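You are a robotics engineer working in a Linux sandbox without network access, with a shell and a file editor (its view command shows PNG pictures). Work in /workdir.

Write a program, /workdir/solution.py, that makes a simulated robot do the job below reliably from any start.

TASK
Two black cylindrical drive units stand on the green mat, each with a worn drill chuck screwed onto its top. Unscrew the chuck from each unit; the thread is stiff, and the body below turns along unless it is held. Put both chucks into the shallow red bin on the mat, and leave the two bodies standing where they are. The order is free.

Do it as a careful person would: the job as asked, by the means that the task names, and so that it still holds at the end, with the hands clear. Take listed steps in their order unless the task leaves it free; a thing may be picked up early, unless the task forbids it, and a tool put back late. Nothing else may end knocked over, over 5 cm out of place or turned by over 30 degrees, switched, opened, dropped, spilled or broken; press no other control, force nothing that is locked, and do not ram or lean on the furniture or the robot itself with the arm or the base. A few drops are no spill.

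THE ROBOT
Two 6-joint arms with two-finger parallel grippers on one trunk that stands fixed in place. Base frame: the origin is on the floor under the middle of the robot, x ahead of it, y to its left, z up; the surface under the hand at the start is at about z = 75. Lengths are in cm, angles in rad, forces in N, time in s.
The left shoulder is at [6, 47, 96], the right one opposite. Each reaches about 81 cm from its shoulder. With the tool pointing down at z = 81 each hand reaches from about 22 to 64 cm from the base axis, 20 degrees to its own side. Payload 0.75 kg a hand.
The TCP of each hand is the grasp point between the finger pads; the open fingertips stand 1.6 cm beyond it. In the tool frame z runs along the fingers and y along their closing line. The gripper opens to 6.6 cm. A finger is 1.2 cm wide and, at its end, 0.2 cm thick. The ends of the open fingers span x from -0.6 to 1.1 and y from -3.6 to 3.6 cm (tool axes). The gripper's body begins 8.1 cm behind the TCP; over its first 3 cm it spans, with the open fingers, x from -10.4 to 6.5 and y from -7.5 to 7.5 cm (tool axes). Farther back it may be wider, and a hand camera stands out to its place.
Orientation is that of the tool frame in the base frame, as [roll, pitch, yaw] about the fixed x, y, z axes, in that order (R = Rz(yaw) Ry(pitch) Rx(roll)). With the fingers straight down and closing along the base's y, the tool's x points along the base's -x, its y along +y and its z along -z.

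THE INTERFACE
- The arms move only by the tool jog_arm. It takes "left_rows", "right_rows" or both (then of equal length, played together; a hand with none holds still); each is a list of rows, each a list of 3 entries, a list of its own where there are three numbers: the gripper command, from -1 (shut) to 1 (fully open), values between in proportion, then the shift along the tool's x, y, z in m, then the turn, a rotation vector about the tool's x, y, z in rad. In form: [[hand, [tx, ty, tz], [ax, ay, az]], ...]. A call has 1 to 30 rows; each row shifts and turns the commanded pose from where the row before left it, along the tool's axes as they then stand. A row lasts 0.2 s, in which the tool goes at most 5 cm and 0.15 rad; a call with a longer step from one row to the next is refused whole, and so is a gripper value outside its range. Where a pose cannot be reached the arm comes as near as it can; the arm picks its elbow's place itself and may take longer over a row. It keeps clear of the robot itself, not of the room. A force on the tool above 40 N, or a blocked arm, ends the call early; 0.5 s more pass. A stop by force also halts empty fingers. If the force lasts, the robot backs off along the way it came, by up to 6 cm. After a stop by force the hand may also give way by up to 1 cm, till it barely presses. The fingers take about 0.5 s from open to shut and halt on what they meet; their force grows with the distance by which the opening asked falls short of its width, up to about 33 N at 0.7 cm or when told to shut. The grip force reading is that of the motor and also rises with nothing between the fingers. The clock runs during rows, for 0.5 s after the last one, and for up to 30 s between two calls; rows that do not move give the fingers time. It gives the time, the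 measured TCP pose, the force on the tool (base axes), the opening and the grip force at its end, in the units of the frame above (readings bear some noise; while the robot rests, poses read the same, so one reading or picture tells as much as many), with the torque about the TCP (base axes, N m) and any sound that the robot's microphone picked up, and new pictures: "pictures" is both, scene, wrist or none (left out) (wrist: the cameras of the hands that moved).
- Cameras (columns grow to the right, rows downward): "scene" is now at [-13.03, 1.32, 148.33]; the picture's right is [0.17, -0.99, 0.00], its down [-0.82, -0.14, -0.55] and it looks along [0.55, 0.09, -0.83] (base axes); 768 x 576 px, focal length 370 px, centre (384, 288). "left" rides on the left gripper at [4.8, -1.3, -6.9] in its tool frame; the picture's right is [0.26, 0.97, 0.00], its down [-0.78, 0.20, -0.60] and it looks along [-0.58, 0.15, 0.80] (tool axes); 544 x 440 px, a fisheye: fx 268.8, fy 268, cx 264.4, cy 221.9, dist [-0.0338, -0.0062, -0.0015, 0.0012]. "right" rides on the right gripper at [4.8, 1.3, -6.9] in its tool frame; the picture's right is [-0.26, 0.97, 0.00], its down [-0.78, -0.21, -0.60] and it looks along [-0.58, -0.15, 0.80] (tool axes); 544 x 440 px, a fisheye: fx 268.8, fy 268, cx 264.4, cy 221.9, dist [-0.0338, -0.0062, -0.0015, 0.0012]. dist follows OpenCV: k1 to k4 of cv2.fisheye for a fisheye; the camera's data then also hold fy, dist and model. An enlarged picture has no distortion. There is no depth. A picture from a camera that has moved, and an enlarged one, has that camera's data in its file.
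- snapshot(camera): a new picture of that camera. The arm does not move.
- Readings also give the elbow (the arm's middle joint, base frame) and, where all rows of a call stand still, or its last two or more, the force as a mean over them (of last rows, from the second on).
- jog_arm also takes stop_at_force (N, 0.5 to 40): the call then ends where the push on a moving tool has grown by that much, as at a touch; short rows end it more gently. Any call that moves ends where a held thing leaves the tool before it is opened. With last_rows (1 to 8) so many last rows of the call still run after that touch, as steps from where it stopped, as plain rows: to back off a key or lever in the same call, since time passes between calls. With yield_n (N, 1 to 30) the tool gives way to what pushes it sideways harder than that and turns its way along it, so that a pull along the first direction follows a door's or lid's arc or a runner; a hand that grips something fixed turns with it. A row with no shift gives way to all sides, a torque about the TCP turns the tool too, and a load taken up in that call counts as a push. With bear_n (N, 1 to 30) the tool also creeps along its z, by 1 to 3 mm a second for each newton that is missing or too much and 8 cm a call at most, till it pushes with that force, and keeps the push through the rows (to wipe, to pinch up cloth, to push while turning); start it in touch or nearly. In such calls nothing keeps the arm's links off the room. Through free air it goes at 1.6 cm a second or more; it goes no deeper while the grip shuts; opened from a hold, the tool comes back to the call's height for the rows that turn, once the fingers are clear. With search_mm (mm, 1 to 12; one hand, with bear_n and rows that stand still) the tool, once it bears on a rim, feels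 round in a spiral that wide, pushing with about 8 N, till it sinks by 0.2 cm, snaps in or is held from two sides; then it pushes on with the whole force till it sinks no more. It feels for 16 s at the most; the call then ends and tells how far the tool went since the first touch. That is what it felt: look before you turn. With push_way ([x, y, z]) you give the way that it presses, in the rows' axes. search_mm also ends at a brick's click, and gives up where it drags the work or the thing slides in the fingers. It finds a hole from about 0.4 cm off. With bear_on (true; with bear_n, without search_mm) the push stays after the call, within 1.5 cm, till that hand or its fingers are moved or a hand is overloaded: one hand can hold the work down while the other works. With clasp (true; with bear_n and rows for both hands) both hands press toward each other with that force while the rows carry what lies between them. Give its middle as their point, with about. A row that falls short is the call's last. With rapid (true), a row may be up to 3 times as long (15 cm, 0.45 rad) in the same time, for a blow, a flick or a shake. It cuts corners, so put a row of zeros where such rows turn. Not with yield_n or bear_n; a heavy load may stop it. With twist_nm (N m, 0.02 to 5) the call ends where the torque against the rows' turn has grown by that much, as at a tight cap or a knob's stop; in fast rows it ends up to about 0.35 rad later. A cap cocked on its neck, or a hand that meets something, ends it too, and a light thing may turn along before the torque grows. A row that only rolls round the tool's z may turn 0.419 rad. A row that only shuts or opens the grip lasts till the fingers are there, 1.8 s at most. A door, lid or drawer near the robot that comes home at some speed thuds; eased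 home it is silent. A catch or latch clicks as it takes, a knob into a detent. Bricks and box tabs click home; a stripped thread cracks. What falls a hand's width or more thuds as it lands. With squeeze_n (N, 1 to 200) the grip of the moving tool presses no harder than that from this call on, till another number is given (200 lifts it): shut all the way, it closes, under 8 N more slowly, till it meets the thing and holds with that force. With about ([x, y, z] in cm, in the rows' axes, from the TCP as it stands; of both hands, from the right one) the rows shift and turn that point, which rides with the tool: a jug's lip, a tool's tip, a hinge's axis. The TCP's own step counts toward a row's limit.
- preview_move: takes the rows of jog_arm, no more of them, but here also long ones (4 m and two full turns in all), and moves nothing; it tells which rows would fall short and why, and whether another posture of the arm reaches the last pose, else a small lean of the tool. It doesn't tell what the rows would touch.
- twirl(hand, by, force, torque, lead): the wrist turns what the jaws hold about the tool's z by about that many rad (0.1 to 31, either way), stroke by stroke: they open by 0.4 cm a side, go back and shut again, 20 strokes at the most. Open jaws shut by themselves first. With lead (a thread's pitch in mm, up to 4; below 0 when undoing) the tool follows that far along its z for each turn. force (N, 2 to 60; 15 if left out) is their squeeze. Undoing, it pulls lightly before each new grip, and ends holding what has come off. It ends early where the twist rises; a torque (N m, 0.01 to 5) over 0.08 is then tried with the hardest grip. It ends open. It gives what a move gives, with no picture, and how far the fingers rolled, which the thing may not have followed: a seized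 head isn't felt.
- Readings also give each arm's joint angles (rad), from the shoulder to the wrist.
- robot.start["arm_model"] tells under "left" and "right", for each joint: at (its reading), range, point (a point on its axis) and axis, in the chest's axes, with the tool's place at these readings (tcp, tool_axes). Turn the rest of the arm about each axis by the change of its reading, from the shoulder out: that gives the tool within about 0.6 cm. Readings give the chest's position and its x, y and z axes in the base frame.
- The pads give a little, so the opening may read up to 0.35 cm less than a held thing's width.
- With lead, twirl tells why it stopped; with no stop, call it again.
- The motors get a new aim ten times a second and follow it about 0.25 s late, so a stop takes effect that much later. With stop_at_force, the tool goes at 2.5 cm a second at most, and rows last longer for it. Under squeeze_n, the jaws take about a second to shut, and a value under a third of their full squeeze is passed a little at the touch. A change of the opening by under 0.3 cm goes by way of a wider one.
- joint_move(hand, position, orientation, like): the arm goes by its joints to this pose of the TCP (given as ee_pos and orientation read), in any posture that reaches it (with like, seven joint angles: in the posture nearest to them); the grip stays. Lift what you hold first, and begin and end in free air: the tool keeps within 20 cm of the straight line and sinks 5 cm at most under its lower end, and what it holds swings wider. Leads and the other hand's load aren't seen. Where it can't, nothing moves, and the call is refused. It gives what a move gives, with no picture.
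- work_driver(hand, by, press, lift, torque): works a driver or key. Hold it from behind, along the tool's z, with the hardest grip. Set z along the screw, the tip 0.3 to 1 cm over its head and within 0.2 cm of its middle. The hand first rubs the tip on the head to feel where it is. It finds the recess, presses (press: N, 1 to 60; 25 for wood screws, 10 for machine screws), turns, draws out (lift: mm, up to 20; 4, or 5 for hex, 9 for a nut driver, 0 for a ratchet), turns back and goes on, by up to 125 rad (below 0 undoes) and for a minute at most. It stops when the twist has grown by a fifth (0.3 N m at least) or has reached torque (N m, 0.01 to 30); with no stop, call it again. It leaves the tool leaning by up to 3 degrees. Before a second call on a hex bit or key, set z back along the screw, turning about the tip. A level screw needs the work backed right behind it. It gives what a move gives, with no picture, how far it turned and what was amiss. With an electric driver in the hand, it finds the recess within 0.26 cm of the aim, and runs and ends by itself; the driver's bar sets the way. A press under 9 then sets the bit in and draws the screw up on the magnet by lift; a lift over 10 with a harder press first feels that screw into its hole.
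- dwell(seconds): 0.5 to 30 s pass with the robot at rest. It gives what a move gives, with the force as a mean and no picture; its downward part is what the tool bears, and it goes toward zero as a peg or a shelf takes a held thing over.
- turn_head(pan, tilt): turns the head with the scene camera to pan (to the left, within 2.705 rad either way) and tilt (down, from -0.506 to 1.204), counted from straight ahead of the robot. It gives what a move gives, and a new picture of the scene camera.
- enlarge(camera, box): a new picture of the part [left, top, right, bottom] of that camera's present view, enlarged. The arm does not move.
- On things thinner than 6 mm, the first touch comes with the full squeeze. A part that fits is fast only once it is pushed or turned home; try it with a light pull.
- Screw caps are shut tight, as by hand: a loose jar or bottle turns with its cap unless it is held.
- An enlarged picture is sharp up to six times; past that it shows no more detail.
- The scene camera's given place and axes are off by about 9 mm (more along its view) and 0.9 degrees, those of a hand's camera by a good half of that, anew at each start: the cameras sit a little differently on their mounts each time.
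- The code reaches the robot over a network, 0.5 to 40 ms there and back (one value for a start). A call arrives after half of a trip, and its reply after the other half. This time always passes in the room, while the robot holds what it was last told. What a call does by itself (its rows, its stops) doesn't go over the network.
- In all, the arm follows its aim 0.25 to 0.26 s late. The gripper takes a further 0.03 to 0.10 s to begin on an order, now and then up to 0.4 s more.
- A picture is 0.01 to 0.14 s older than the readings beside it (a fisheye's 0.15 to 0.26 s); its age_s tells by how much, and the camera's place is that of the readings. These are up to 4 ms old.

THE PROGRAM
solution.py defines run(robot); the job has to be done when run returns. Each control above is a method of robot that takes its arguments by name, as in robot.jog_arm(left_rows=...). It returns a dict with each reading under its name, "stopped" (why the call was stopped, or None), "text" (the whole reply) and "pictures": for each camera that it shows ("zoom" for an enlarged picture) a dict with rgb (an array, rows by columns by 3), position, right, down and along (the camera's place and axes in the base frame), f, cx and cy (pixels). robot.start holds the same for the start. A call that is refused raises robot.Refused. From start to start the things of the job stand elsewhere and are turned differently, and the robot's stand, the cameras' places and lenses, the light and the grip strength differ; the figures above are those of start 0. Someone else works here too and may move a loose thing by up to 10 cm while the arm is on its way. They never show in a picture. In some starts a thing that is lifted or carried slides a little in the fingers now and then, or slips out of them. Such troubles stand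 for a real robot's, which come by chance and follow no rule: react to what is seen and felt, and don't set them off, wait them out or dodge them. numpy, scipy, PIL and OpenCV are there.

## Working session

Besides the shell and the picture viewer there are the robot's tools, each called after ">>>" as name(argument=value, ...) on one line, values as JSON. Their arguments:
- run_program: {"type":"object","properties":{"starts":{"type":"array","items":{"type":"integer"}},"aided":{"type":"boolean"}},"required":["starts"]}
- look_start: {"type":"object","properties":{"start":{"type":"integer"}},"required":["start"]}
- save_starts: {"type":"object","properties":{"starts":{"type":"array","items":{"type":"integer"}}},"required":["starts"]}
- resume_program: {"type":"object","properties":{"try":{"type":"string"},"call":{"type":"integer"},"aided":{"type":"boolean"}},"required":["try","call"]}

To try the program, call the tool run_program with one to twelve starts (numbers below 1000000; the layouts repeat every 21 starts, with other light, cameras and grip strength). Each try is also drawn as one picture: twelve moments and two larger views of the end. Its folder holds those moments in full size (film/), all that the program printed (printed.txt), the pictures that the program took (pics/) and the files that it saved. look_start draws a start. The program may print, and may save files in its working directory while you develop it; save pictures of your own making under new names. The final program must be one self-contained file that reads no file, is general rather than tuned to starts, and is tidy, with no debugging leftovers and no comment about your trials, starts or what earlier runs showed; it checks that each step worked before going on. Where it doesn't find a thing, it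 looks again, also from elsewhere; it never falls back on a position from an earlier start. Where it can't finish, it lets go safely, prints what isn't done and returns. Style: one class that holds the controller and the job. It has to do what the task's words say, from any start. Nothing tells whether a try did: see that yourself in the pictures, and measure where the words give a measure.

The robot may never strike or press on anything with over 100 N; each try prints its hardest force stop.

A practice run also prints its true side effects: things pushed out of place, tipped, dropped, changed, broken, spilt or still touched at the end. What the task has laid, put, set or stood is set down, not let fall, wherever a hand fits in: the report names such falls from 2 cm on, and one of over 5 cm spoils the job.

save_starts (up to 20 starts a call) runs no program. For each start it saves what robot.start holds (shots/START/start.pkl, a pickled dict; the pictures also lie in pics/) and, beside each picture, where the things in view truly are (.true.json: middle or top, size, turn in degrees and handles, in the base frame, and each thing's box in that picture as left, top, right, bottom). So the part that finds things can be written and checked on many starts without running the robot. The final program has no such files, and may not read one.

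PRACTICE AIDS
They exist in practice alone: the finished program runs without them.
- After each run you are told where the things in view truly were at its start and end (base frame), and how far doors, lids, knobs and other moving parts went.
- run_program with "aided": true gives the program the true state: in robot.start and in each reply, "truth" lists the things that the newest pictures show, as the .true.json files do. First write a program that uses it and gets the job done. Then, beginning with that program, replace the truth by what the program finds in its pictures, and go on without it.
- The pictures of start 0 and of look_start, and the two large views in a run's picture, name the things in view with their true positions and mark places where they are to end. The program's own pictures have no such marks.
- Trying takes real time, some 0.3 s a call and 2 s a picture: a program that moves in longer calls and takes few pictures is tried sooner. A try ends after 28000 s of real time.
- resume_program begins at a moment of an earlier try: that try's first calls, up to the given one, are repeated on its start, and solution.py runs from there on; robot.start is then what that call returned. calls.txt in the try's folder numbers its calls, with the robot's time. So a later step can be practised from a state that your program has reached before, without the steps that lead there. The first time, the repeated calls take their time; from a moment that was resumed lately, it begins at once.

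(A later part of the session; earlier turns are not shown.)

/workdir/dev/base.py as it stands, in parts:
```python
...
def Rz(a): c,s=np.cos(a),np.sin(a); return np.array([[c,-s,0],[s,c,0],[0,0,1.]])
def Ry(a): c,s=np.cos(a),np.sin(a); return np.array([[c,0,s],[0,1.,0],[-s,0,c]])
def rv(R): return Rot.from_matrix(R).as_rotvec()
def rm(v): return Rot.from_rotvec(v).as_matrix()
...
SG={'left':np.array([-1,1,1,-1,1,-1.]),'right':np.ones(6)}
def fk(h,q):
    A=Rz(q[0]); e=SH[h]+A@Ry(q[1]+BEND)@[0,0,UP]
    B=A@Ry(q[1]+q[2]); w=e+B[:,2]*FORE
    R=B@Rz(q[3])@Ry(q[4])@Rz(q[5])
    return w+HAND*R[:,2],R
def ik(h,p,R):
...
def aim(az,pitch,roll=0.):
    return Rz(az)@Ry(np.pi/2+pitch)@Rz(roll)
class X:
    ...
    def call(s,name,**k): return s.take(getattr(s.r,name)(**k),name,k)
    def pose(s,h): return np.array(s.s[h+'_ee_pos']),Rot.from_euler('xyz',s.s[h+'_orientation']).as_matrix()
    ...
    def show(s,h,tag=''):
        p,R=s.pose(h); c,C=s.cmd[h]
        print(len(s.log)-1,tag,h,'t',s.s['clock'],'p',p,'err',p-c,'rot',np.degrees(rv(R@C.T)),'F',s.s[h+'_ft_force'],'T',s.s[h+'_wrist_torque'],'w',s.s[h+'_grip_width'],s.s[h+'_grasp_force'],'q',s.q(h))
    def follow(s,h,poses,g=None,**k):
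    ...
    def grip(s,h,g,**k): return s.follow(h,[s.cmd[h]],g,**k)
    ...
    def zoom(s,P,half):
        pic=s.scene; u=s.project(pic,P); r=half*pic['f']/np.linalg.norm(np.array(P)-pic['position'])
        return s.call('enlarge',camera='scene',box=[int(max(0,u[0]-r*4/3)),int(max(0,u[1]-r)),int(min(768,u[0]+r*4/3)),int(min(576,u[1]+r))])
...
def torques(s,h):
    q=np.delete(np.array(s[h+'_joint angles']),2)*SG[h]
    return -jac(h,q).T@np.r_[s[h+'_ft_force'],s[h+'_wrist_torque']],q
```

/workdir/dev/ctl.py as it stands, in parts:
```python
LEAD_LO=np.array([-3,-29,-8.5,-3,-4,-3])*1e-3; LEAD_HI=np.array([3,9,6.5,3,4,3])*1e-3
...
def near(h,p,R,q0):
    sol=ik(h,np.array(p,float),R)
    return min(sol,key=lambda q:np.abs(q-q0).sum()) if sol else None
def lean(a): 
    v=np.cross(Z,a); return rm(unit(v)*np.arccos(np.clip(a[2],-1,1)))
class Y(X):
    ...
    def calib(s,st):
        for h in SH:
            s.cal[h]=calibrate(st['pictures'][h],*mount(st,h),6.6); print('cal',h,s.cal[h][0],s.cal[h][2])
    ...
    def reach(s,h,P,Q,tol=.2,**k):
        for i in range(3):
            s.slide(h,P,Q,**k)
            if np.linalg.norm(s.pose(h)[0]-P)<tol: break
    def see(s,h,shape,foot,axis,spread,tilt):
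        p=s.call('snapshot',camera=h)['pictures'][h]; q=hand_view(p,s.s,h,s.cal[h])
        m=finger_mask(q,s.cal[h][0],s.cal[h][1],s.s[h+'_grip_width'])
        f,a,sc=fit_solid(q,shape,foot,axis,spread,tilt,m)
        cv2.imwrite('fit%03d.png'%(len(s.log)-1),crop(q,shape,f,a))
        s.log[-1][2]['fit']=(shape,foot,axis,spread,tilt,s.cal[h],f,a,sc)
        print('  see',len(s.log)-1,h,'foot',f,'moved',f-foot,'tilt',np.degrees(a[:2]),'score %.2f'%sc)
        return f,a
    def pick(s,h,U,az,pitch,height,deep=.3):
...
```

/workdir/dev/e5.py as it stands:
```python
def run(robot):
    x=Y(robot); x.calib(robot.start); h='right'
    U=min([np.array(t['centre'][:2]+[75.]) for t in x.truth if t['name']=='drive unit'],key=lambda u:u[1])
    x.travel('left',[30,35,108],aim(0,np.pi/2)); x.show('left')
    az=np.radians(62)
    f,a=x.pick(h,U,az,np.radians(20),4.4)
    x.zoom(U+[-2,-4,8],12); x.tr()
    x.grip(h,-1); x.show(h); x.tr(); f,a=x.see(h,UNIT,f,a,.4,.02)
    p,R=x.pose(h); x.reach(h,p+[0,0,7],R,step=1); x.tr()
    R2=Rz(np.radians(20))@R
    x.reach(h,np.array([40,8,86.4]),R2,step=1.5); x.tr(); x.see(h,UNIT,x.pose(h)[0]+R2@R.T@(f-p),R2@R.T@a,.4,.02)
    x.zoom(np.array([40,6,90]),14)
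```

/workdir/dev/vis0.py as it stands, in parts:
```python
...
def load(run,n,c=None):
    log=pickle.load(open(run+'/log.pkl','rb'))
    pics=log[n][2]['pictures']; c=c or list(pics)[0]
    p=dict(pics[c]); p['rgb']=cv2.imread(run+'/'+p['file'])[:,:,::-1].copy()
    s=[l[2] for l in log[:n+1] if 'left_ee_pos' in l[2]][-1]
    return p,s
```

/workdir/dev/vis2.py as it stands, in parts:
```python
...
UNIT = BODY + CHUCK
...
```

```bash
cd /workdir; cat > dev/ctl2.py <<'EOF'
class W(Y):
    def travel(s,h,p,R,branch=None):
        super().travel(h,p,R,branch); s.cmd[h]=s.pose(h)
    def qcmd(s,h): return near(h,*s.cmd[h],s.q(h))
    def glide(s,h,qs,lo=LEAD_LO,hi=LEAD_HI,step=1.5,hold=1,g=None,tag='',**k):
        q=s.q(h); lead=s.qcmd(h)-q; poses=[]
        for Q in qs:
            a,b=fk(h,q),fk(h,Q); n=int(max(np.linalg.norm(a[0]-b[0])/step,np.abs(Q-q).max()/.08))+1; d=(Q-q)/n
            for i in range(n):
                q=q+d; lead=np.where(d>0,np.maximum(lead,np.minimum(hi,lead+10*d)),np.minimum(lead,np.maximum(lo,lead+10*d)))
                poses.append(fk(h,q+lead))
        out=[]; a=s.cmd[h]
        for b in poses:
            v=rv(a[1].T@b[1]); m=int(max(np.linalg.norm(b[0]-a[0])/4.8,np.linalg.norm(v)/.145))+1
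            out+=[(a[0]+(b[0]-a[0])*t,a[1]@rm(v*t)) for t in np.arange(1,m+1)/m]; a=b
        r=s.follow(h,out+[out[-1]]*hold,g,**k); s.rep(h,tag,qs[-1]); return r
    def rep(s,h,tag='',Q=None):
        p,R=s.pose(h); print('  ',tag,len(s.log)-1,h,'t',s.s['clock'],'p',p,'qmiss',None if Q is None else np.round((s.q(h)-Q)*1000),'F',s.s[h+'_ft_force'],'tau',torques(s.s,h)[0],'lead',np.round((s.qcmd(h)-s.q(h))*1000),'w',s.s[h+'_grip_width'])
    def tr(s):
        s.call('snapshot',camera='scene')
        print('   truth',*[(t['name'][:1],*t['centre'],t['yaw'],t['tilt']) for t in s.truth if t['name']!='parts tray'])
def wrist(h,q3,R,q0):
    M=(Rz(q3[0])@Ry(q3[1]+q3[2])).T@R; out=[]
    for s in (1,-1):
        out.append(np.r_[q3[:3],np.arctan2(s*M[1,2],s*M[0,2]),s*np.arccos(M[2,2]),np.arctan2(s*M[2,1],-s*M[2,0])])
    return min(out,key=lambda q:np.abs(q-q0).sum())
EOF
cat > dev/e7.py <<'EOF'
def run(robot):
    x=W(robot); x.calib(robot.start); h='right'; o='left'
    U=min([np.array(t['centre'][:2]+[75.]) for t in x.truth if t['name']=='drive unit'],key=lambda u:u[1])
    x.travel('left',[30,35,108],aim(0,np.pi/2)); x.show('left')
    r=x.call('preview_move',left_rows=[[1,[0,0,0],[0,0,0]]]); print(r)
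    az=np.radians(50)
    f,a=x.pick(h,U,az,np.radians(20),4.1,deep=-.2)
    x.zoom(U+[-2,-4,8],12); x.tr()
    x.grip(h,-1); x.rep(h); x.tr(); f,a=x.see(h,UNIT,f,a,.4,.02)
    p,R=x.pose(h); q=x.q(h); foot=R.T@(f-p); ax=R.T@a
    lo=LEAD_LO+np.array([0,-19,-6,0,-10,0])*1e-3
    q1=wrist(h,q+[0,-.03,-.02,0,0,0],R,q); q2=wrist(h,q+[0,-.14,-.03,0,0,0],R,q)
    x.glide(h,[q1,q2],lo,step=1,tag='lift'); x.tr()
    d=np.radians(60)-np.arctan2(p[1]+47,p[0]-6)
    x.glide(h,[x.q(h)+[d,0,0,0,0,0]],lo,tag='swing'); x.tr()
    p,R=x.pose(h); f,a=x.see(h,UNIT,p+R@foot,R@ax,.6,.02)
    x.zoom(f+[0,-3,8],14)
    azt=az+d+np.pi
    def goal(up): 
        T=lean(a)@aim(azt,np.pi/2); return f+(11+up)*a-.25*T[:,0],T
    x.travel(o,*goal(13)); x.rep(o); x.call('dwell',seconds=.5)
    f,a=x.see(o,UNIT,f,a,2.2,.06)
    for up,sp in ((8,.9),(5,.6)):
        x.reach(o,*goal(up),tol=.4); f,a=x.see(o,UNIT,f,a,sp,.03)
    x.tr(); x.zoom(f+[0,-3,13],14)
    x.reach(o,*goal(0),step=1); x.tr(); x.zoom(f+[0,-3,13],12); f,a=x.see(o,UNIT,f,a,.4,.02)
    for sg in (1,-1):
        r=x.call('preview_move',left_rows=[[1,[0,0,0],[0,0,sg*.15]]]*14); print(r['text'])
EOF
cat > dev/mk.sh <<'EOF'
#!/bin/sh
cd /workdir; cat dev/base.py dev/vis0.py dev/vis1.py dev/vis2.py dev/ctl.py dev/ctl2.py dev/$1.py > solution.py
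EOF
chmod +x dev/mk.sh; dev/mk.sh e7
```

```text
(no output)
```

>>> run_program(starts=[0], aided=true)

```text
start 0: the program ran to its end; ended at 42 s after 46 calls; force stops 1, the hardest at 40 N; side effects: asm rework was pushed out of place; drive is still touched; asm rework is still touched; picture: runs/011_start0/film.png
truly, at the start (base frame, cm): drive unit middle [59.9, 4.7, 78.6], turned -162.0 degrees; keyless chuck middle [59.9, 4.7, 85.5], turned -162.0 degrees; parts bin middle [39.7, 8.3, 77.3], turned -131.0 degrees; drive unit middle [59.8, -4.4, 78.6], turned -159.0 degrees; keyless chuck middle [59.8, -4.4, 85.5], turned -159.0 degrees
truly, at the end (base frame, cm): drive unit middle [59.9, 4.7, 78.6], turned -162.0 degrees; keyless chuck middle [59.9, 4.7, 85.5], turned -162.0 degrees; parts bin middle [32.9, 13.1, 77.3], turned -134.0 degrees; drive unit middle [43.9, 9.7, 78.6], turned -140.0 degrees; keyless chuck middle [43.8, 9.7, 85.5], turned -140.0 degrees
lead [ 0.  2. -0. -0. -0. -2.] w 6.6
  see 30 left foot [44.35  9.21 74.48] moved [ 2.87 -2.26 -1.58] tilt [-0.59  1.46] score 0.32
  slide 31 left miss [ 0.06 -0.25 -0.19] [-0.08  0.1  -0.3 ] F [-16.8, 19.4, -3.4] q [-0.78  0.67  0.99 -0.01  1.46  1.17] lead [-2.35 -0.21  3.51  5.9  -7.4  -8.71]
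  see 32 left foot [44.03  9.08 73.46] moved [-0.32 -0.12 -1.02] tilt [0.44 0.6 ] score 0.31
  slide 33 left miss [ 0.16 -0.43 -0.05] [-0.26 -0.45 -0.31] F [5.2, -4.0, 6.1] q [-0.78  0.73  1.01 -0.01  1.39  1.16] lead [ 1.46 -2.16 25.24  2.25 -5.49 -8.43]
  slide 34 left miss [-0.26 -0.09 -0.55] [ 0.32  0.75 -0.04] F [17.8, -17.8, -0.3] q [-0.78  0.73  1.03 -0.02  1.4   1.16] lead [  5.46 -40.16  25.32   0.97   0.05  -6.99]
  slide 35 left miss [-0.08  0.13 -0.55] [0.31 0.57 0.08] F [17.6, -17.6, -1.0] q [-0.78  0.72  1.03 -0.02  1.39  1.16] lead [  4.16 -46.66  20.7    5.97  -2.95   0.89]
  see 36 left foot [43.91  9.17 74.1 ] moved [-0.12  0.08  0.65] tilt [0.8  0.98] score 0.22
   truth ('d', 59.9, 4.7, 78.6, -162.0, 0) ('k', 59.9, 4.7, 85.5, -162.0, 0) ('p', 33.0, 13.1, 77.3, -134.0, 0) ('d', 43.9, 9.7, 78.6, -140.0, 0) ('k', 43.9, 9.7, 85.5, -140.0, 0)
   >> 38 enlarge 4.65 times; it has an f, cx and cy of its own
  slide 39 left miss [ 0.15 -0.06 -0.26] [-0.18  0.17 -0.21] F [6.2, -5.3, 8.4] q [-0.77  0.76  1.1  -0.03  1.27  1.18] lead [ 0.95 -0.5  27.31  0.05 -3.62 -5.15]
  slide 40 left miss [-0.06  0.29 -0.46] [0.52 0.58 0.24] F [20.5, -17.2, 1.2] q [-0.77  0.76  1.11 -0.02  1.28  1.17] lead [ -5.96 -35.5   23.99   3.05  -0.62  -2.82]
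  slide 41 left miss [ 0.23 -0.3   0.11] [-0.33 -0.52 -0.82] F [-3.4, 5.6, -6.2] q [-0.78  0.76  1.1  -0.02  1.27  1.18] lead [ -4.17 -41.92   6.3   -0.41  -3.62  -9.15]
   truth ('d', 59.9, 4.7, 78.6, -162.0, 0) ('k', 59.9, 4.7, 85.5, -162.0, 0) ('p', 32.9, 13.1, 77.3, -134.0, 0) ('d', 43.9, 9.7, 78.6, -140.0, 0) ('k', 43.8, 9.7, 85.5, -140.0, 0)
   >> 43 enlarge 5.43 times; it has an f, cx and cy of its own
  see 44 left foot [43.77  9.3  74.33] moved [-0.14  0.13  0.22] tilt [1.24 0.94] score 0.34
   >> 45 preview_move left hand would fall short: row 13, 14 (row 13: joint 6 at its end (1 is at the shoulder); short by 0.2 cm and 0.052 rad; another posture of the arm reaches the last pose)
left hand would fall short: row 13, 14 (row 13: joint 6 at its end (1 is at the shoulder); short by 0.2 cm and 0.052 rad; another posture of the arm reaches the last pose)
   >> 46 preview_move every row is in reach
every row is in reach
```

```bash
cd /workdir; cut -c1-330 runs/011_start0/printed.txt | head -50; cd runs/011_start0; ls *.png
```

```text
cal left [ 5.04 -1.31 -6.89] 0.5826003995268493
cal right [ 4.85  0.94 -6.63] 0.7720693802394907
1  left t 1.9 p [ 30.23  34.74 107.42] err [0. 0. 0.] rot [0. 0. 0.] F [11.8, -6.0, 7.4] T [0.2, 0.23, 0.05] w 6.6 0.1 q [-0.47 -0.27  1.81 -0.    1.63 -0.47]
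   >> 2 preview_move every row is in reach
{'stopped': None, 'text': 'every row is in reach', 'every row is in reach': '', 'truth': [{'name': 'drive unit', 'centre': [59.9, 4.7, 78.6], 'size': [4.6, 4.6, 7.2], 'yaw': -162.0, 'tilt': 0, 'foot_top_z': [75.0, 82.2]}, {'name': 'keyless chuck', 'centre': [59.9, 4.7, 85.5], 'size': [4.2, 4.1, 6.3], 'yaw': -162.0, 'tilt': 0, 'f
3  right t 5.1 p [ 52.76 -12.78  90.18] err [0. 0. 0.] rot [0. 0. 0.] F [3.1, 4.8, 5.0] T [-0.24, 0.21, -0.23] w 6.59 0.1 q [ 0.52  0.51  1.9  -0.65 -0.55  0.44]
  see 5 right foot [57.67 -1.3  76.18] moved [-2.13  3.1   1.18] tilt [-2.82 -2.28] score 0.48
  slide 6 right miss [-0.23 -0.3  -0.82] [-0.13  0.73  0.07] F [-10.7, -8.5, 7.8] q [ 0.62  0.7   1.82 -0.38 -0.68  0.22] lead [  7.08  -2.29 -17.71  14.83   5.6  -11.  ]
  slide 7 right miss [-0.03  0.   -0.46] [-0.04  0.39 -0.13] F [-3.5, -4.3, -6.7] q [ 0.63  0.7   1.81 -0.37 -0.68  0.22] lead [  6.01 -40.29 -16.06  13.36   9.64 -12.9 ]
  see 8 right foot [58.04 -1.71 76.63] moved [ 0.37 -0.41  0.44] tilt [-2.86 -1.14] score 0.40
  slide 9 right miss [-0.28  0.07 -0.77] [-0.12  0.62  0.72] F [-14.1, -11.8, 6.9] q [ 0.64  0.85  1.58 -0.41 -0.59  0.26] lead [  8.08  -4.45 -14.64  21.71  15.63 -16.77]
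  slide 10 right miss [-0.13 -0.07 -0.93] [-0.53  0.84 -0.18] F [9.4, 5.7, -9.9] q [ 0.65  0.85  1.58 -0.39 -0.57  0.24] lead [  4.99 -42.45   2.26  16.78   6.76 -15.86]
  slide 11 right miss [-0.27 -0.04 -0.3 ] [-0.42 -0.31  0.47] F [14.0, 11.4, -11.5] q [ 0.64  0.84  1.59 -0.39 -0.59  0.23] lead [ -2.9  -46.9   -1.48   1.71   6.72  -6.04]
  see 12 right foot [57.81 -2.18 76.37] moved [-0.24 -0.47 -0.26] tilt [-1.41  0.16] score 0.34
  slide 13 right miss [-0.36 -0.17 -1.03] [-0.19  1.05  0.33] F [-15.4, -12.4, 8.6] q [ 0.66  0.99  1.35 -0.48 -0.46  0.35] lead [  5.67  -3.34 -15.46  16.8   12.42 -17.22]
  slide 14 right miss [-0.09 -0.1  -0.74] [-0.56  0.66  0.08] F [-4.3, -4.9, -5.1] q [ 0.66  0.99  1.34 -0.47 -0.45  0.34] lead [  5.3  -39.34 -12.33  28.86   5.92 -30.38]
  slide 15 right miss [-0.23 -0.08 -0.73] [-0.22  0.63 -0.06] F [17.9, 13.9, -12.1] q [ 0.66  0.99  1.35 -0.45 -0.45  0.33] lead [  4.27 -49.08   2.54  19.65  -1.43 -25.16]
  see 16 right foot [57.76 -2.32 76.13] moved [-0.04 -0.14 -0.23] tilt [-0.56 -0.76] score 0.26
  off [-0.49 -0.28 -0.11]
   >> 17 enlarge 6.26 times; it has an f, cx and cy of its own
   truth ('d', 59.9, 4.7, 78.6, -162.0, 0) ('k', 59.9, 4.7, 85.5, -162.0, 0) ('p', 39.7, 8.3, 77.3, -131.0, 0) ('d', 59.8, -4.4, 78.6, -159.0, 0) ('k', 59.8, -4.4, 85.5, -159.0, 0)
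    19 right t 20.5 p [57.66 -2.11 79.98] qmiss None F [14.8, 12.5, -6.0] tau [ 0.35 -1.22  2.71 -0.38 -0.32 -0.08] lead [  4. -47.  -2.  18.   1. -24.] w 4.29
   truth ('d', 59.9, 4.7, 78.6, -162.0, 0) ('k', 59.9, 4.7, 85.5, -162.0, 0) ('p', 39.7, 8.3, 77.3, -131.0, 0) ('d', 59.6, -4.3, 78.6, -159.0, 0) ('k', 59.6, -4.3, 85.5, -159.0, 0)
  see 21 right foot [57.57 -2.22 76.14] moved [-0.19  0.09  0.  ] tilt [-0.48 -0.74] score 0.23
   >> 22 jog_arm stopped in row 9 (right hand): the force on the tool passed its limit at 40 N (the readings are from after the stop); the commanded pose is now the measured one
   STOPPED stopped in row 9 (right hand): the force on the tool passed its limit at 40 N (the readings are from after the stop); the commanded pose is now the measured one
   lift 22 right t 23.4 p [57.54 -1.98 79.92] qmiss [  0. 122.   5.  56. -43. -71.] F [2.6, 2.3, -0.2] tau [ 0.05  0.29  0.77 -0.02 -0.02  0.07] lead [-1.  1.  0. -6.  0.  5.] w 4.28
   truth ('d', 59.9, 4.7, 78.6, -162.0, 0) ('k', 59.9, 4.7, 85.5, -162.0, 0) ('p', 39.7, 8.3, 77.3, -131.0, 0) ('d', 59.5, -4.3, 78.7, -158.0, 0) ('k', 59.5, -4.4, 85.6, -158.0, 0)
   swing 24 right t 27.4 p [41.75 11.59 79.95] qmiss [-25.   7.  -8.  24.  -4. -29.] F [12.1, 7.3, -0.1] tau [ 4.39  1.95  3.5  -0.54 -0.    0.11] lead [ 28.  -6.   8. -30.   4.  34.] w 4.28
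   truth ('d', 59.9, 4.7, 78.6, -162.0, 0) ('k', 59.9, 4.7, 85.5, -162.0, 0) ('p', 33.2, 13.0, 77.3, -133.0, 0) ('d', 44.2, 9.6, 78.6, -141.0, 0) ('k', 44.2, 9.6, 85.5, -141.0, 0)
  see 26 right foot [41.48 11.47 76.06] moved [-0.1   0.26 -0.07] tilt [0.74 2.36] score 0.14
   >> 27 enlarge 4.71 times; it has an f, cx and cy of its own
    28 left t 30.1 p [41.54 12.55 99.35] qmiss None F [-16.5, 16.9, -6.8] tau [-0.33 -2.89 -7.11 -0.32 -5.04  0.02] lead [ 0.  2. -0. -0. -0. -2.] w 6.6
  see 30 left foot [44.35  9.21 74.48] moved [ 2.87 -2.26 -1.58] tilt [-0.59  1.46] score 0.32
  slide 31 left miss [ 0.06 -0.25 -0.19] [-0.08  0.1  -0.3 ] F [-16.8, 19.4, -3.4] q [-0.78  0.67  0.99 -0.01  1.46  1.17] lead [-2.35 -0.21  3.51  5.9  -7.4  -8.71]
  see 32 left foot [44.03  9.08 73.46] moved [-0.32 -0.12 -1.02] tilt [0.44 0.6 ] score 0.31
  slide 33 left miss [ 0.16 -0.43 -0.05] [-0.26 -0.45 -0.31] F [5.2, -4.0, 6.1] q [-0.78  0.73  1.01 -0.01  1.39  1.16] lead [ 1.46 -2.16 25.24  2.25 -5.49 -8.43]
  slide 34 left miss [-0.26 -0.09 -0.55] [ 0.32  0.75 -0.04] F [17.8, -17.8, -0.3] q [-0.78  0.73  1.03 -0.02  1.4   1.16] lead [  5.46 -40.16  25.32   0.97   0.05  -6.99]
  slide 35 left miss [-0.08  0.13 -0.55] [0.31 0.57 0.08] F [17.6, -17.6, -1.0] q [-0.78  0.72  1.03 -0.02  1.39  1.16] lead [  4.16 -46.66  20.7    5.97  -2.95   0.89]
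  see 36 left foot [43.91  9.17 74.1 ] moved [-0.12  0.08  0.65] tilt [0.8  0.98] score 0.22
   truth ('d', 59.9, 4.7, 78.6, -162.0, 0) ('k', 59.9, 4.7, 85.5, -162.0, 0) ('p', 33.0, 13.1, 77.3, -134.0, 0) ('d', 43.9, 9.7, 78.6, -140.0, 0) ('k', 43.9, 9.7, 85.5, -140.0, 0)
   >> 38 enlarge 4.65 times; it has an f, cx and cy of its own
  slide 39 left miss [ 0.15 -0.06 -0.26] [-0.18  0.17 -0.21] F [6.2, -5.3, 8.4] q [-0.77  0.76  1.1  -0.03  1.27  1.18] lead [ 0.95 -0.5  27.31  0.05 -3.62 -5.15]
  slide 40 left miss [-0.06  0.29 -0.46] [0.52 0.58 0.24] F [20.5, -17.2, 1.2] q [-0.77  0.76  1.11 -0.02  1.28  1.17] lead [ -5.96 -35.5   23.99   3.05  -0.62  -2.82]
  slide 41 left miss [ 0.23 -0.3   0.11] [-0.33 -0.52 -0.82] F [-3.4, 5.6, -6.2] q [-0.78  0.76  1.1  -0.02  1.27  1.18] lead [ -4.17 -41.92   6.3   -0.41  -3.62  -9.15]
   truth ('d', 59.9, 4.7, 78.6, -162.0, 0) ('k', 59.9, 4.7, 85.5, -162.0, 0) ('p', 32.9, 13.1, 77.3, -134.0, 0) ('d', 43.9, 9.7, 78.6, -140.0, 0) ('k', 43.8, 9.7, 85.5, -140.0, 0)
   >> 43 enlarge 5.43 times; it has an f, cx and cy of its own
  see 44 left foot [43.77  9.3  74.33] moved [-0.14  0.13  0.22] tilt [1.24 0.94] score 0.34
   >> 45 preview_move left hand would fall short: row 13, 14 (row 13: joint 6 at its end (1 is at the shoulder); short by 0.2 cm and 0.052 rad; another posture of the arm reaches the last pose)
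left hand would fall short: row 13, 14 (row 13: joint 6 at its end (1 is at the shoulder); short by 0.2 cm and 0.052 rad; another posture of the arm reaches the last pose)
film.png
fit005.png
fit008.png
fit012.png
fit016.png
fit021.png
fit026.png
fit030.png
fit032.png
fit036.png
fit044.png
p000_left.png
p000_right.png
p000_scene.png
p005_right.png
p008_right.png
p012_right.png
p016_right.png
p017_zoom.png
p018_scene.png
p020_scene.png
p021_right.png
p023_scene.png
p025_scene.png
p026_right.png
p027_zoom.png
p030_left.png
p032_left.png
p036_left.png
p037_scene.png
p038_zoom.png
p042_scene.png
p043_zoom.png
p044_left.png
```

View /workdir/runs/011_start0/film.png

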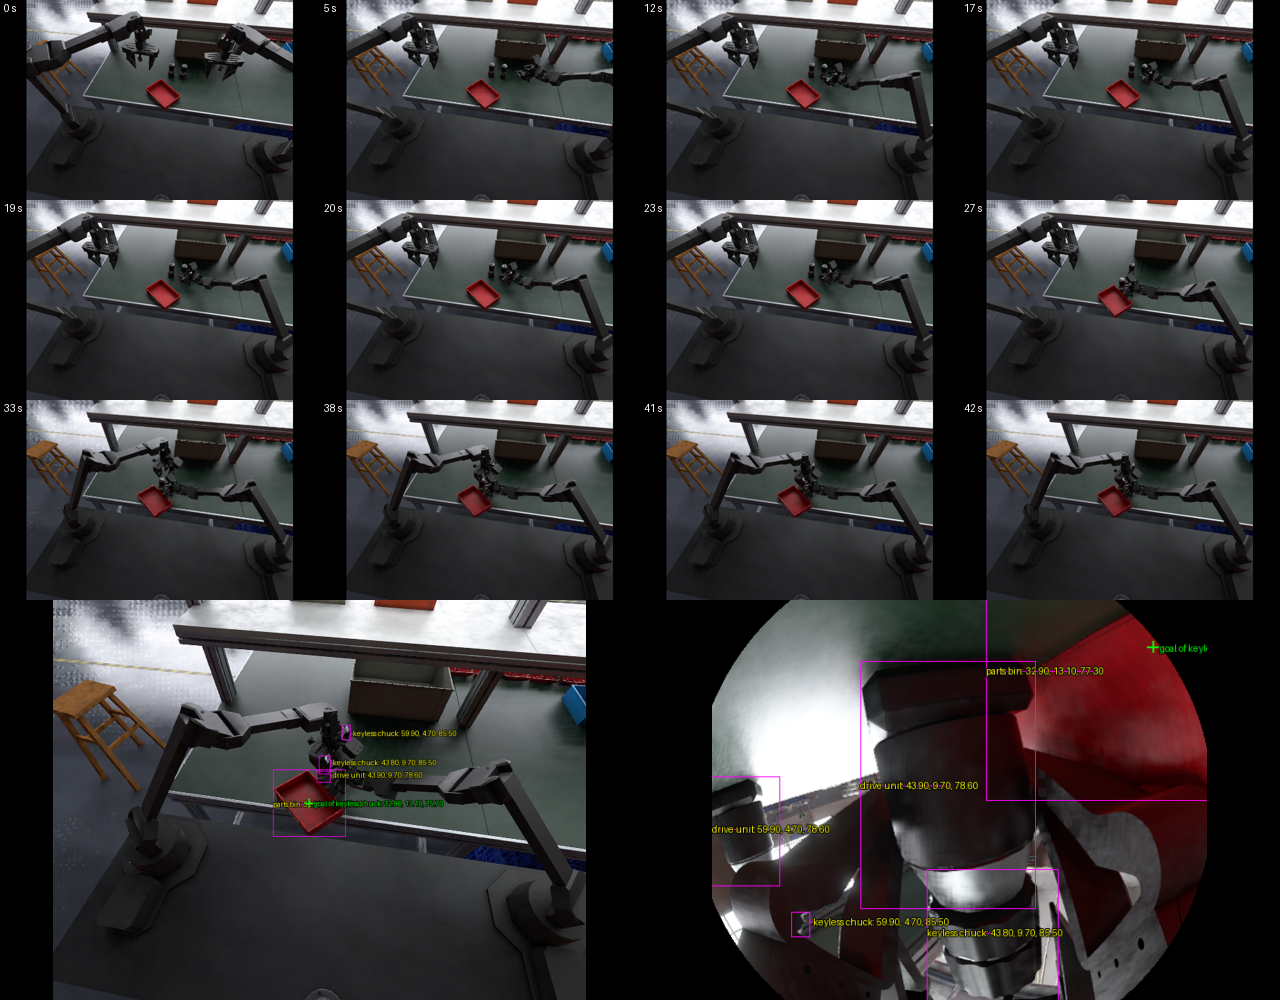

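```bash
cd /workdir; cat > dev/t_force.py <<'EOF'
import sys
exec(open('dev/base.py').read())
def tw(s,h):
    q=np.delete(np.array(s[h+'_joint angles']),2)*SG[h]
    def w(q): p,R=fk(h,q); return (p-HAND*R[:,2])/100
    J=np.array([(w(q+d)-w(q))/1e-5 for d in np.eye(6)[:3]*1e-5]).T
    return -J.T@np.array(s.get(h+'_mean force',s[h+'_ft_force'])),q
def pose(s,h): return np.array(s[h+'_ee_pos']),Rot.from_euler('xyz',s[h+'_orientation']).as_matrix()
log=pickle.load(open(sys.argv[1]+'/log.pkl','rb')); h=sys.argv[2]
c=pose(log[0][2],h)
for i,(name,a,r) in enumerate(log):
    if 'left_ee_pos' not in r: continue
    mv=False
    if name=='joint_move' and a['hand']==h: c=(np.array(a['position']),Rot.from_euler('xyz',a['orientation']).as_matrix()); mv=True
    if name=='jog_arm' and a.get(h+'_rows'):
        mv=True
        for g,t,v in a[h+'_rows']: c=(c[0]+c[1]@np.array(t)*100,c[1]@rm(v))
        if r['stopped']: c=pose(r,h)
    if not mv and name!='dwell': continue
    t,q=tw(r,h); sol=ik(h,*c); m=ik(h,*pose(r,h))
    f=lambda S:min(S,key=lambda a:np.abs(a-q).sum())
    print(i,name[:5],r['clock'],'q',np.round(q[:3],3).tolist(),'lead',np.round((f(sol)-f(m))*1000),'tau_w',t,'tau_tcp',torques(r,h)[0][:3],'T',r[h+'_wrist_torque'],'STOP' if r['stopped'] else '')
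EOF
python3 dev/t_force.py runs/011_start0 right; python3 dev/t_force.py runs/011_start0 left;  python3 dev/t_force.py runs/010_start0 right; python3 dev/t_force.py runs/009_start0 right
```

```text
3 joint 5.1 q [0.524, 0.506, 1.895] lead [ -5.  -2.   2. -11. -15.  11.] tau_w [-1.04  1.94  2.14] tau_tcp [-0.95  2.87  3.07] T [-0.24, 0.21, -0.23] 
4 dwell 6.2 q [0.524, 0.506, 1.895] lead [ -4.  -2.   1.  -2. -13.   5.] tau_w [-0.79  2.19  1.92] tau_tcp [-0.66  3.2   2.93] T [-0.28, 0.18, -0.22] 
6 jog_a 8.4 q [0.625, 0.702, 1.824] lead [  4.  -5. -15.   3.  -5.   1.] tau_w [ 0.26  2.48 -1.99] tau_tcp [-0.26  2.73 -1.73] T [-0.34, 0.23, 0.0] 
7 jog_a 9.3 q [0.63, 0.702, 1.813] lead [  3. -42. -13.  -1.  -3.   1.] tau_w [ 0.59 -3.06 -2.48] tau_tcp [ 0.5  -4.45 -3.87] T [0.12, -0.12, 0.1] 
9 jog_a 11.5 q [0.642, 0.855, 1.583] lead [  5.  -9. -11.   9.   5.  -3.] tau_w [ 0.46  1.76 -2.86] tau_tcp [-0.19  2.24 -2.38] T [0.3, -0.18, 0.02] 
10 jog_a 12.5 q [0.646, 0.855, 1.583] lead [  4. -48.   7.   4.  -1.  -2.] tau_w [ 0.51 -3.71  0.58] tau_tcp [ 1.01 -4.53 -0.24] T [0.26, -0.2, 0.15] 
11 jog_a 13.4 q [0.644, 0.845, 1.592] lead [ -6. -50.   1. -11.  -7.   8.] tau_w [-0.33 -3.93  1.89] tau_tcp [ 0.38 -5.38  0.44] T [-0.35, 0.22, -0.07] 
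13 jog_a 16.0 q [0.656, 0.993, 1.349] lead [  4.  -8. -12.   4.   1.  -4.] tau_w [ 0.22  2.41 -2.28] tau_tcp [-0.61  2.95 -1.74] T [0.31, -0.17, 0.1] 
14 jog_a 17.2 q [0.658, 0.991, 1.339] lead [  5. -45.  -8.  15.  -5. -14.] tau_w [ 0.63 -3.14 -2.43] tau_tcp [ 0.46 -4.21 -3.49] T [0.29, -0.17, 0.14] 
15 jog_a 18.1 q [0.66, 0.99, 1.346] lead [  3. -54.   7.  11. -13. -14.] tau_w [-0.   -3.94  2.09] tau_tcp [ 0.91 -5.02  1.02] T [-0.35, 0.21, -0.04] 
19 jog_a 20.5 q [0.66, 0.988, 1.351] lead [  4. -53.   3.   4. -10.  -8.] tau_w [-0.05 -1.93  2.61] tau_tcp [ 0.35 -1.22  2.71] T [-0.16, 0.17, -0.15] 
22 jog_a 23.4 q [0.66, 0.97, 1.326] lead [0. 0. 0. 0. 0. 0.] tau_w [-0.11  0.17  0.64] tau_tcp [0.05 0.29 0.77] T [-0.18, 0.02, -0.06] STOP
24 jog_a 27.4 q [0.967, 0.977, 1.318] lead [ 29.  -6.   8. -31.   3.  34.] tau_w [2.95 0.98 2.54] tau_tcp [4.39 1.95 3.5 ] T [-0.09, -0.05, 0.1] 
29 dwell 31.1 q [0.969, 0.976, 1.319] lead [ 27.  -6.   6. -33.   4.  37.] tau_w [2.68 1.15 2.8 ] tau_tcp [4.38 2.37 4.06] T [-0.03, -0.04, 0.04] 
1 joint 1.9 q [-0.468, -0.271, 1.812] lead [  4. -27.   5.   1.  -4.   5.] tau_w [ 0.01 -2.11  2.1 ] tau_tcp [-0.05  0.2   4.41] T [0.2, 0.23, 0.05] 
4 dwell 6.2 q [-0.464, -0.274, 1.817] lead [  2. -25.   0.   1.  -4.   6.] tau_w [ 0.33 -2.1   1.42] tau_tcp [ 0.13 -0.15  3.31] T [0.2, 0.19, 0.05] 
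28 joint 30.1 q [-0.756, 0.497, 1.079] lead [ -1.  -5. -15.  -3.  -3.   7.] tau_w [-0.48  2.15 -2.08] tau_tcp [-0.33 -2.89 -7.11] T [0.28, 0.19, 0.01] 
29 dwell 31.1 q [-0.756, 0.499, 1.077] lead [ -1.  -5. -13.  -3.  -1.   3.] tau_w [-0.25  2.17 -1.29] tau_tcp [-0.11 -1.18 -4.46] T [0.26, 0.16, -0.01] 
31 jog_a 33.4 q [-0.775, 0.668, 0.988] lead [ -3.  -4. -18.   2.  -5.  -1.] tau_w [-1.12  2.62 -1.67] tau_tcp [-1.03 -2.84 -7.13] T [0.16, 0.31, -0.03] 
33 jog_a 35.2 q [-0.784, 0.728, 1.012] lead [-1. -3. -0.  0. -2. -2.] tau_w [-0.45  2.42  2.13] tau_tcp [-0.42  3.44  3.15] T [0.16, 0.26, -0.05] 
34 jog_a 36.2 q [-0.782, 0.728, 1.03] lead [  3. -41.   2.  -1.   2.  -1.] tau_w [ 0.05 -3.4   1.32] tau_tcp [-0.01  1.96  6.68] T [-0.14, -0.33, -0.03] 
35 jog_a 37.1 q [-0.778, 0.724, 1.035] lead [  2. -49.  -3.   3.  -1.   8.] tau_w [ 0.1  -3.75  1.1 ] tau_tcp [-0.04  0.99  5.85] T [0.07, 0.25, 0.06] 
39 jog_a 39.5 q [-0.773, 0.764, 1.103] lead [-1. -1.  1. -1.  1.  1.] tau_w [-0.29  3.8   3.12] tau_tcp [-0.29  5.16  4.48] T [0.11, 0.27, -0.04] 
40 jog_a 40.5 q [-0.773, 0.761, 1.114] lead [ -9. -37.  -1.   1.   3.   2.] tau_w [-1.07 -1.66  2.74] tau_tcp [-1.18  3.36  7.76] T [-0.04, 0.47, -0.01] 
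41 jog_a 41.4 q [-0.778, 0.761, 1.096] lead [ -7. -42. -19.  -2.   0.  -3.] tau_w [-0.86 -2.75 -2.32] tau_tcp [-0.82 -4.3  -3.87] T [0.13, 0.24, -0.02] 
1 jog_a 23.7 q [0.585, 1.011, 1.314] lead [  1. -12.   3.  -4.   6.   8.] tau_w [-0.83 -3.27  2.28] tau_tcp [ 1.32 -4.46  1.26] T [0.02, -0.04, -0.06] 
3 jog_a 25.0 q [0.583, 1.005, 1.319] lead [  2. -23.   4.  -1.   9.   4.] tau_w [-0.41 -5.03  1.46] tau_tcp [ 1.42 -5.88  0.68] T [0.4, -0.05, 0.17] 
5 jog_a 26.2 q [0.583, 0.997, 1.33] lead [  2. -27.  -2.  -6.   3.   8.] tau_w [-0.27 -6.01  1.66] tau_tcp [ 2.16 -6.61  0.98] T [0.3, -0.1, 0.26] 
7 jog_a 27.5 q [0.583, 0.993, 1.333] lead [  2. -38.   2.  -9.   3.  13.] tau_w [-0.41 -7.74  1.6 ] tau_tcp [ 1.79 -9.83 -0.2 ] T [0.36, -0.09, 0.17] 
9 jog_a 28.6 q [0.583, 0.991, 1.335] lead [0. 0. 0. 0. 0. 0.] tau_w [-0.14 -8.56  1.62] tau_tcp [-0.3   0.09 -0.31] T [0.03, 0.01, -0.04] STOP
11 jog_a 29.9 q [0.583, 0.991, 1.337] lead [  0. -14.   4. -12.   5.  15.] tau_w [-0.39  0.25  2.85] tau_tcp [1.34 2.03 4.92] T [0.07, -0.12, 0.08] 
13 jog_a 31.1 q [0.583, 0.988, 1.339] lead [  0. -25.   7.  -9.   7.  20.] tau_w [-0.27 -1.4   2.78] tau_tcp [ 1.   -0.54  3.65] T [0.31, -0.19, 0.26] 
15 jog_a 32.3 q [0.583, 0.983, 1.344] lead [  1. -35.  10.  -2.   7.  12.] tau_w [-0.4  -2.55  2.44] tau_tcp [ 0.91 -2.28  2.57] T [0.37, -0.16, 0.23] 
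17 jog_a 33.5 q [0.583, 0.974, 1.353] lead [  0. -40.   5.  -4.   3.  10.] tau_w [-0.19 -3.55  2.01] tau_tcp [ 1.05 -3.83  1.87] T [0.25, -0.09, 0.19] 
20 dwell 44.3 q [0.583, 0.969, 1.36] lead [  0. -34.  -3.  -3.  -1.   6.] tau_w [-0.15 -3.27  1.09] tau_tcp [ 0.89 -2.75  0.53] T [0.27, -0.02, 0.15] 
22 dwell 54.9 q [0.583, 0.963, 1.363] lead [  1. -30.  -4.  -0.   1.   5.] tau_w [-0.08 -4.25 -0.56] tau_tcp [ 0.63 -5.89 -2.15] T [0.2, -0.05, 0.04] 
24 dwell 65.6 q [0.583, 0.96, 1.363] lead [  1. -26.  -6.  -1.   0.   6.] tau_w [-0.09 -4.6  -1.2 ] tau_tcp [-0.06 -5.61 -2.38] T [0.11, -0.02, 0.05] 
2 joint 5.6 q [0.386, 0.56, 1.772] lead [-4. -4. -1. -9. -7. 10.] tau_w [-1.19  1.76  1.88] tau_tcp [-0.71  2.56  2.68] T [-0.18, 0.08, -0.33] 
3 dwell 6.7 q [0.386, 0.56, 1.773] lead [-3. -5. -1. -7. -5.  7.] tau_w [-0.78  2.01  1.75] tau_tcp [-0.5   2.23  1.97] T [-0.23, 0.05, -0.28] 
5 jog_a 9.2 q [0.506, 0.716, 1.775] lead [  3.  -4. -15.   1.  -8.   2.] tau_w [ 0.49  2.68 -1.84] tau_tcp [-0.62  2.78 -1.73] T [-0.39, 0.11, -0.12] 
6 jog_a 10.2 q [0.506, 0.716, 1.765] lead [ -1. -41. -12.   1.  -6.   0.] tau_w [-0.06 -2.25 -1.87] tau_tcp [-0.43 -3.43 -3.05] T [-0.21, 0.07, -0.08] 
7 jog_a 11.1 q [0.506, 0.712, 1.77] lead [ -4. -49.   4.   2.   0.   3.] tau_w [-0.17 -3.94  1.75] tau_tcp [ 1.24 -4.49  1.2 ] T [0.25, -0.09, 0.18] 
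9 jog_a 13.3 q [0.553, 0.883, 1.55] lead [  5.  -6. -16.   7.   3.   1.] tau_w [ 0.85  2.   -2.48] tau_tcp [-0.73  2.45 -2.03] T [0.25, -0.15, 0.24] 
10 jog_a 14.3 q [0.559, 0.883, 1.543] lead [  3. -44. -16.   3.  -3.  -2.] tau_w [-0.14 -2.46 -2.  ] tau_tcp [-0.46 -3.74 -3.28] T [-0.24, 0.15, -0.2] 
11 jog_a 15.2 q [0.553, 0.878, 1.539] lead [ -2. -54.  -9.   2.   4.   0.] tau_w [-0.34 -4.38 -2.16] tau_tcp [-0.56 -5.92 -3.7 ] T [0.06, -0.03, -0.05] 
13 jog_a 18.0 q [0.588, 1.018, 1.318] lead [  2.  -4. -19. -10.  -3.  13.] tau_w [ 0.84  2.54 -2.05] tau_tcp [-0.74  3.01 -1.58] T [0.28, -0.06, 0.15] 
14 jog_a 19.1 q [0.588, 1.018, 1.307] lead [ -4. -42. -18.  -8.  -6.   6.] tau_w [-0.69 -2.64 -1.91] tau_tcp [-1.13 -3.89 -3.16] T [-0.28, 0.1, -0.21] 
15 jog_a 20.1 q [0.585, 1.016, 1.307] lead [ -3. -53.  -2.   3.  -5.  -1.] tau_w [-0.73 -4.3   1.08] tau_tcp [ 0.82 -5.43 -0.05] T [-0.35, 0.04, -0.14] 
19 jog_a 22.6 q [0.585, 1.014, 1.309] lead [ -2. -51.  -4.   6.  -4.  -1.] tau_w [-0.86 -2.16  1.7 ] tau_tcp [ 1.36 -1.75  1.72] T [-0.02, 0.07, -0.18] 
22 jog_a 25.4 q [0.583, 0.97, 1.358] lead [0. 0. 0. 0. 0. 0.] tau_w [-0.15  0.91 -0.66] tau_tcp [-0.57  0.7  -0.87] T [-0.33, 0.06, -0.2] STOP
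23 jog_a 27.0 q [0.583, 0.963, 1.363] lead [0. 0. 0. 0. 0. 0.] tau_w [-0.62 -0.48 -0.38] tau_tcp [-0.87 -0.65 -0.55] T [0.05, 0.0, -0.04] STOP
24 jog_a 28.7 q [0.583, 0.951, 1.375] lead [0. 0. 0. 0. 0. 0.] tau_w [-0.   -0.14  0.06] tau_tcp [-0.12 -0.11  0.1 ] T [0.11, 0.02, 0.18] STOP
26 jog_a 32.4 q [0.855, 0.817, 1.511] lead [  4. -47. -11.  -5. -16.  13.] tau_w [ 0.52 -7.26 -1.93] tau_tcp [ 1.62 -9.48 -4.15] T [-0.35, -0.12, -0.17] 
27 jog_a 33.3 q [0.855, 0.801, 1.508] lead [  6. -49. -11.   5. -15.  11.] tau_w [ 0.26 -7.21 -3.23] tau_tcp [ 0.6  -9.7  -5.72] T [-0.27, -0.11, -0.19] 
28 jog_a 34.2 q [0.857, 0.799, 1.508] lead [  4. -48. -12.  10.  -6.   0.] tau_w [ 0.75 -7.03 -2.69] tau_tcp [ 1.19 -9.11 -4.78] T [0.13, 0.01, 0.13] 
```

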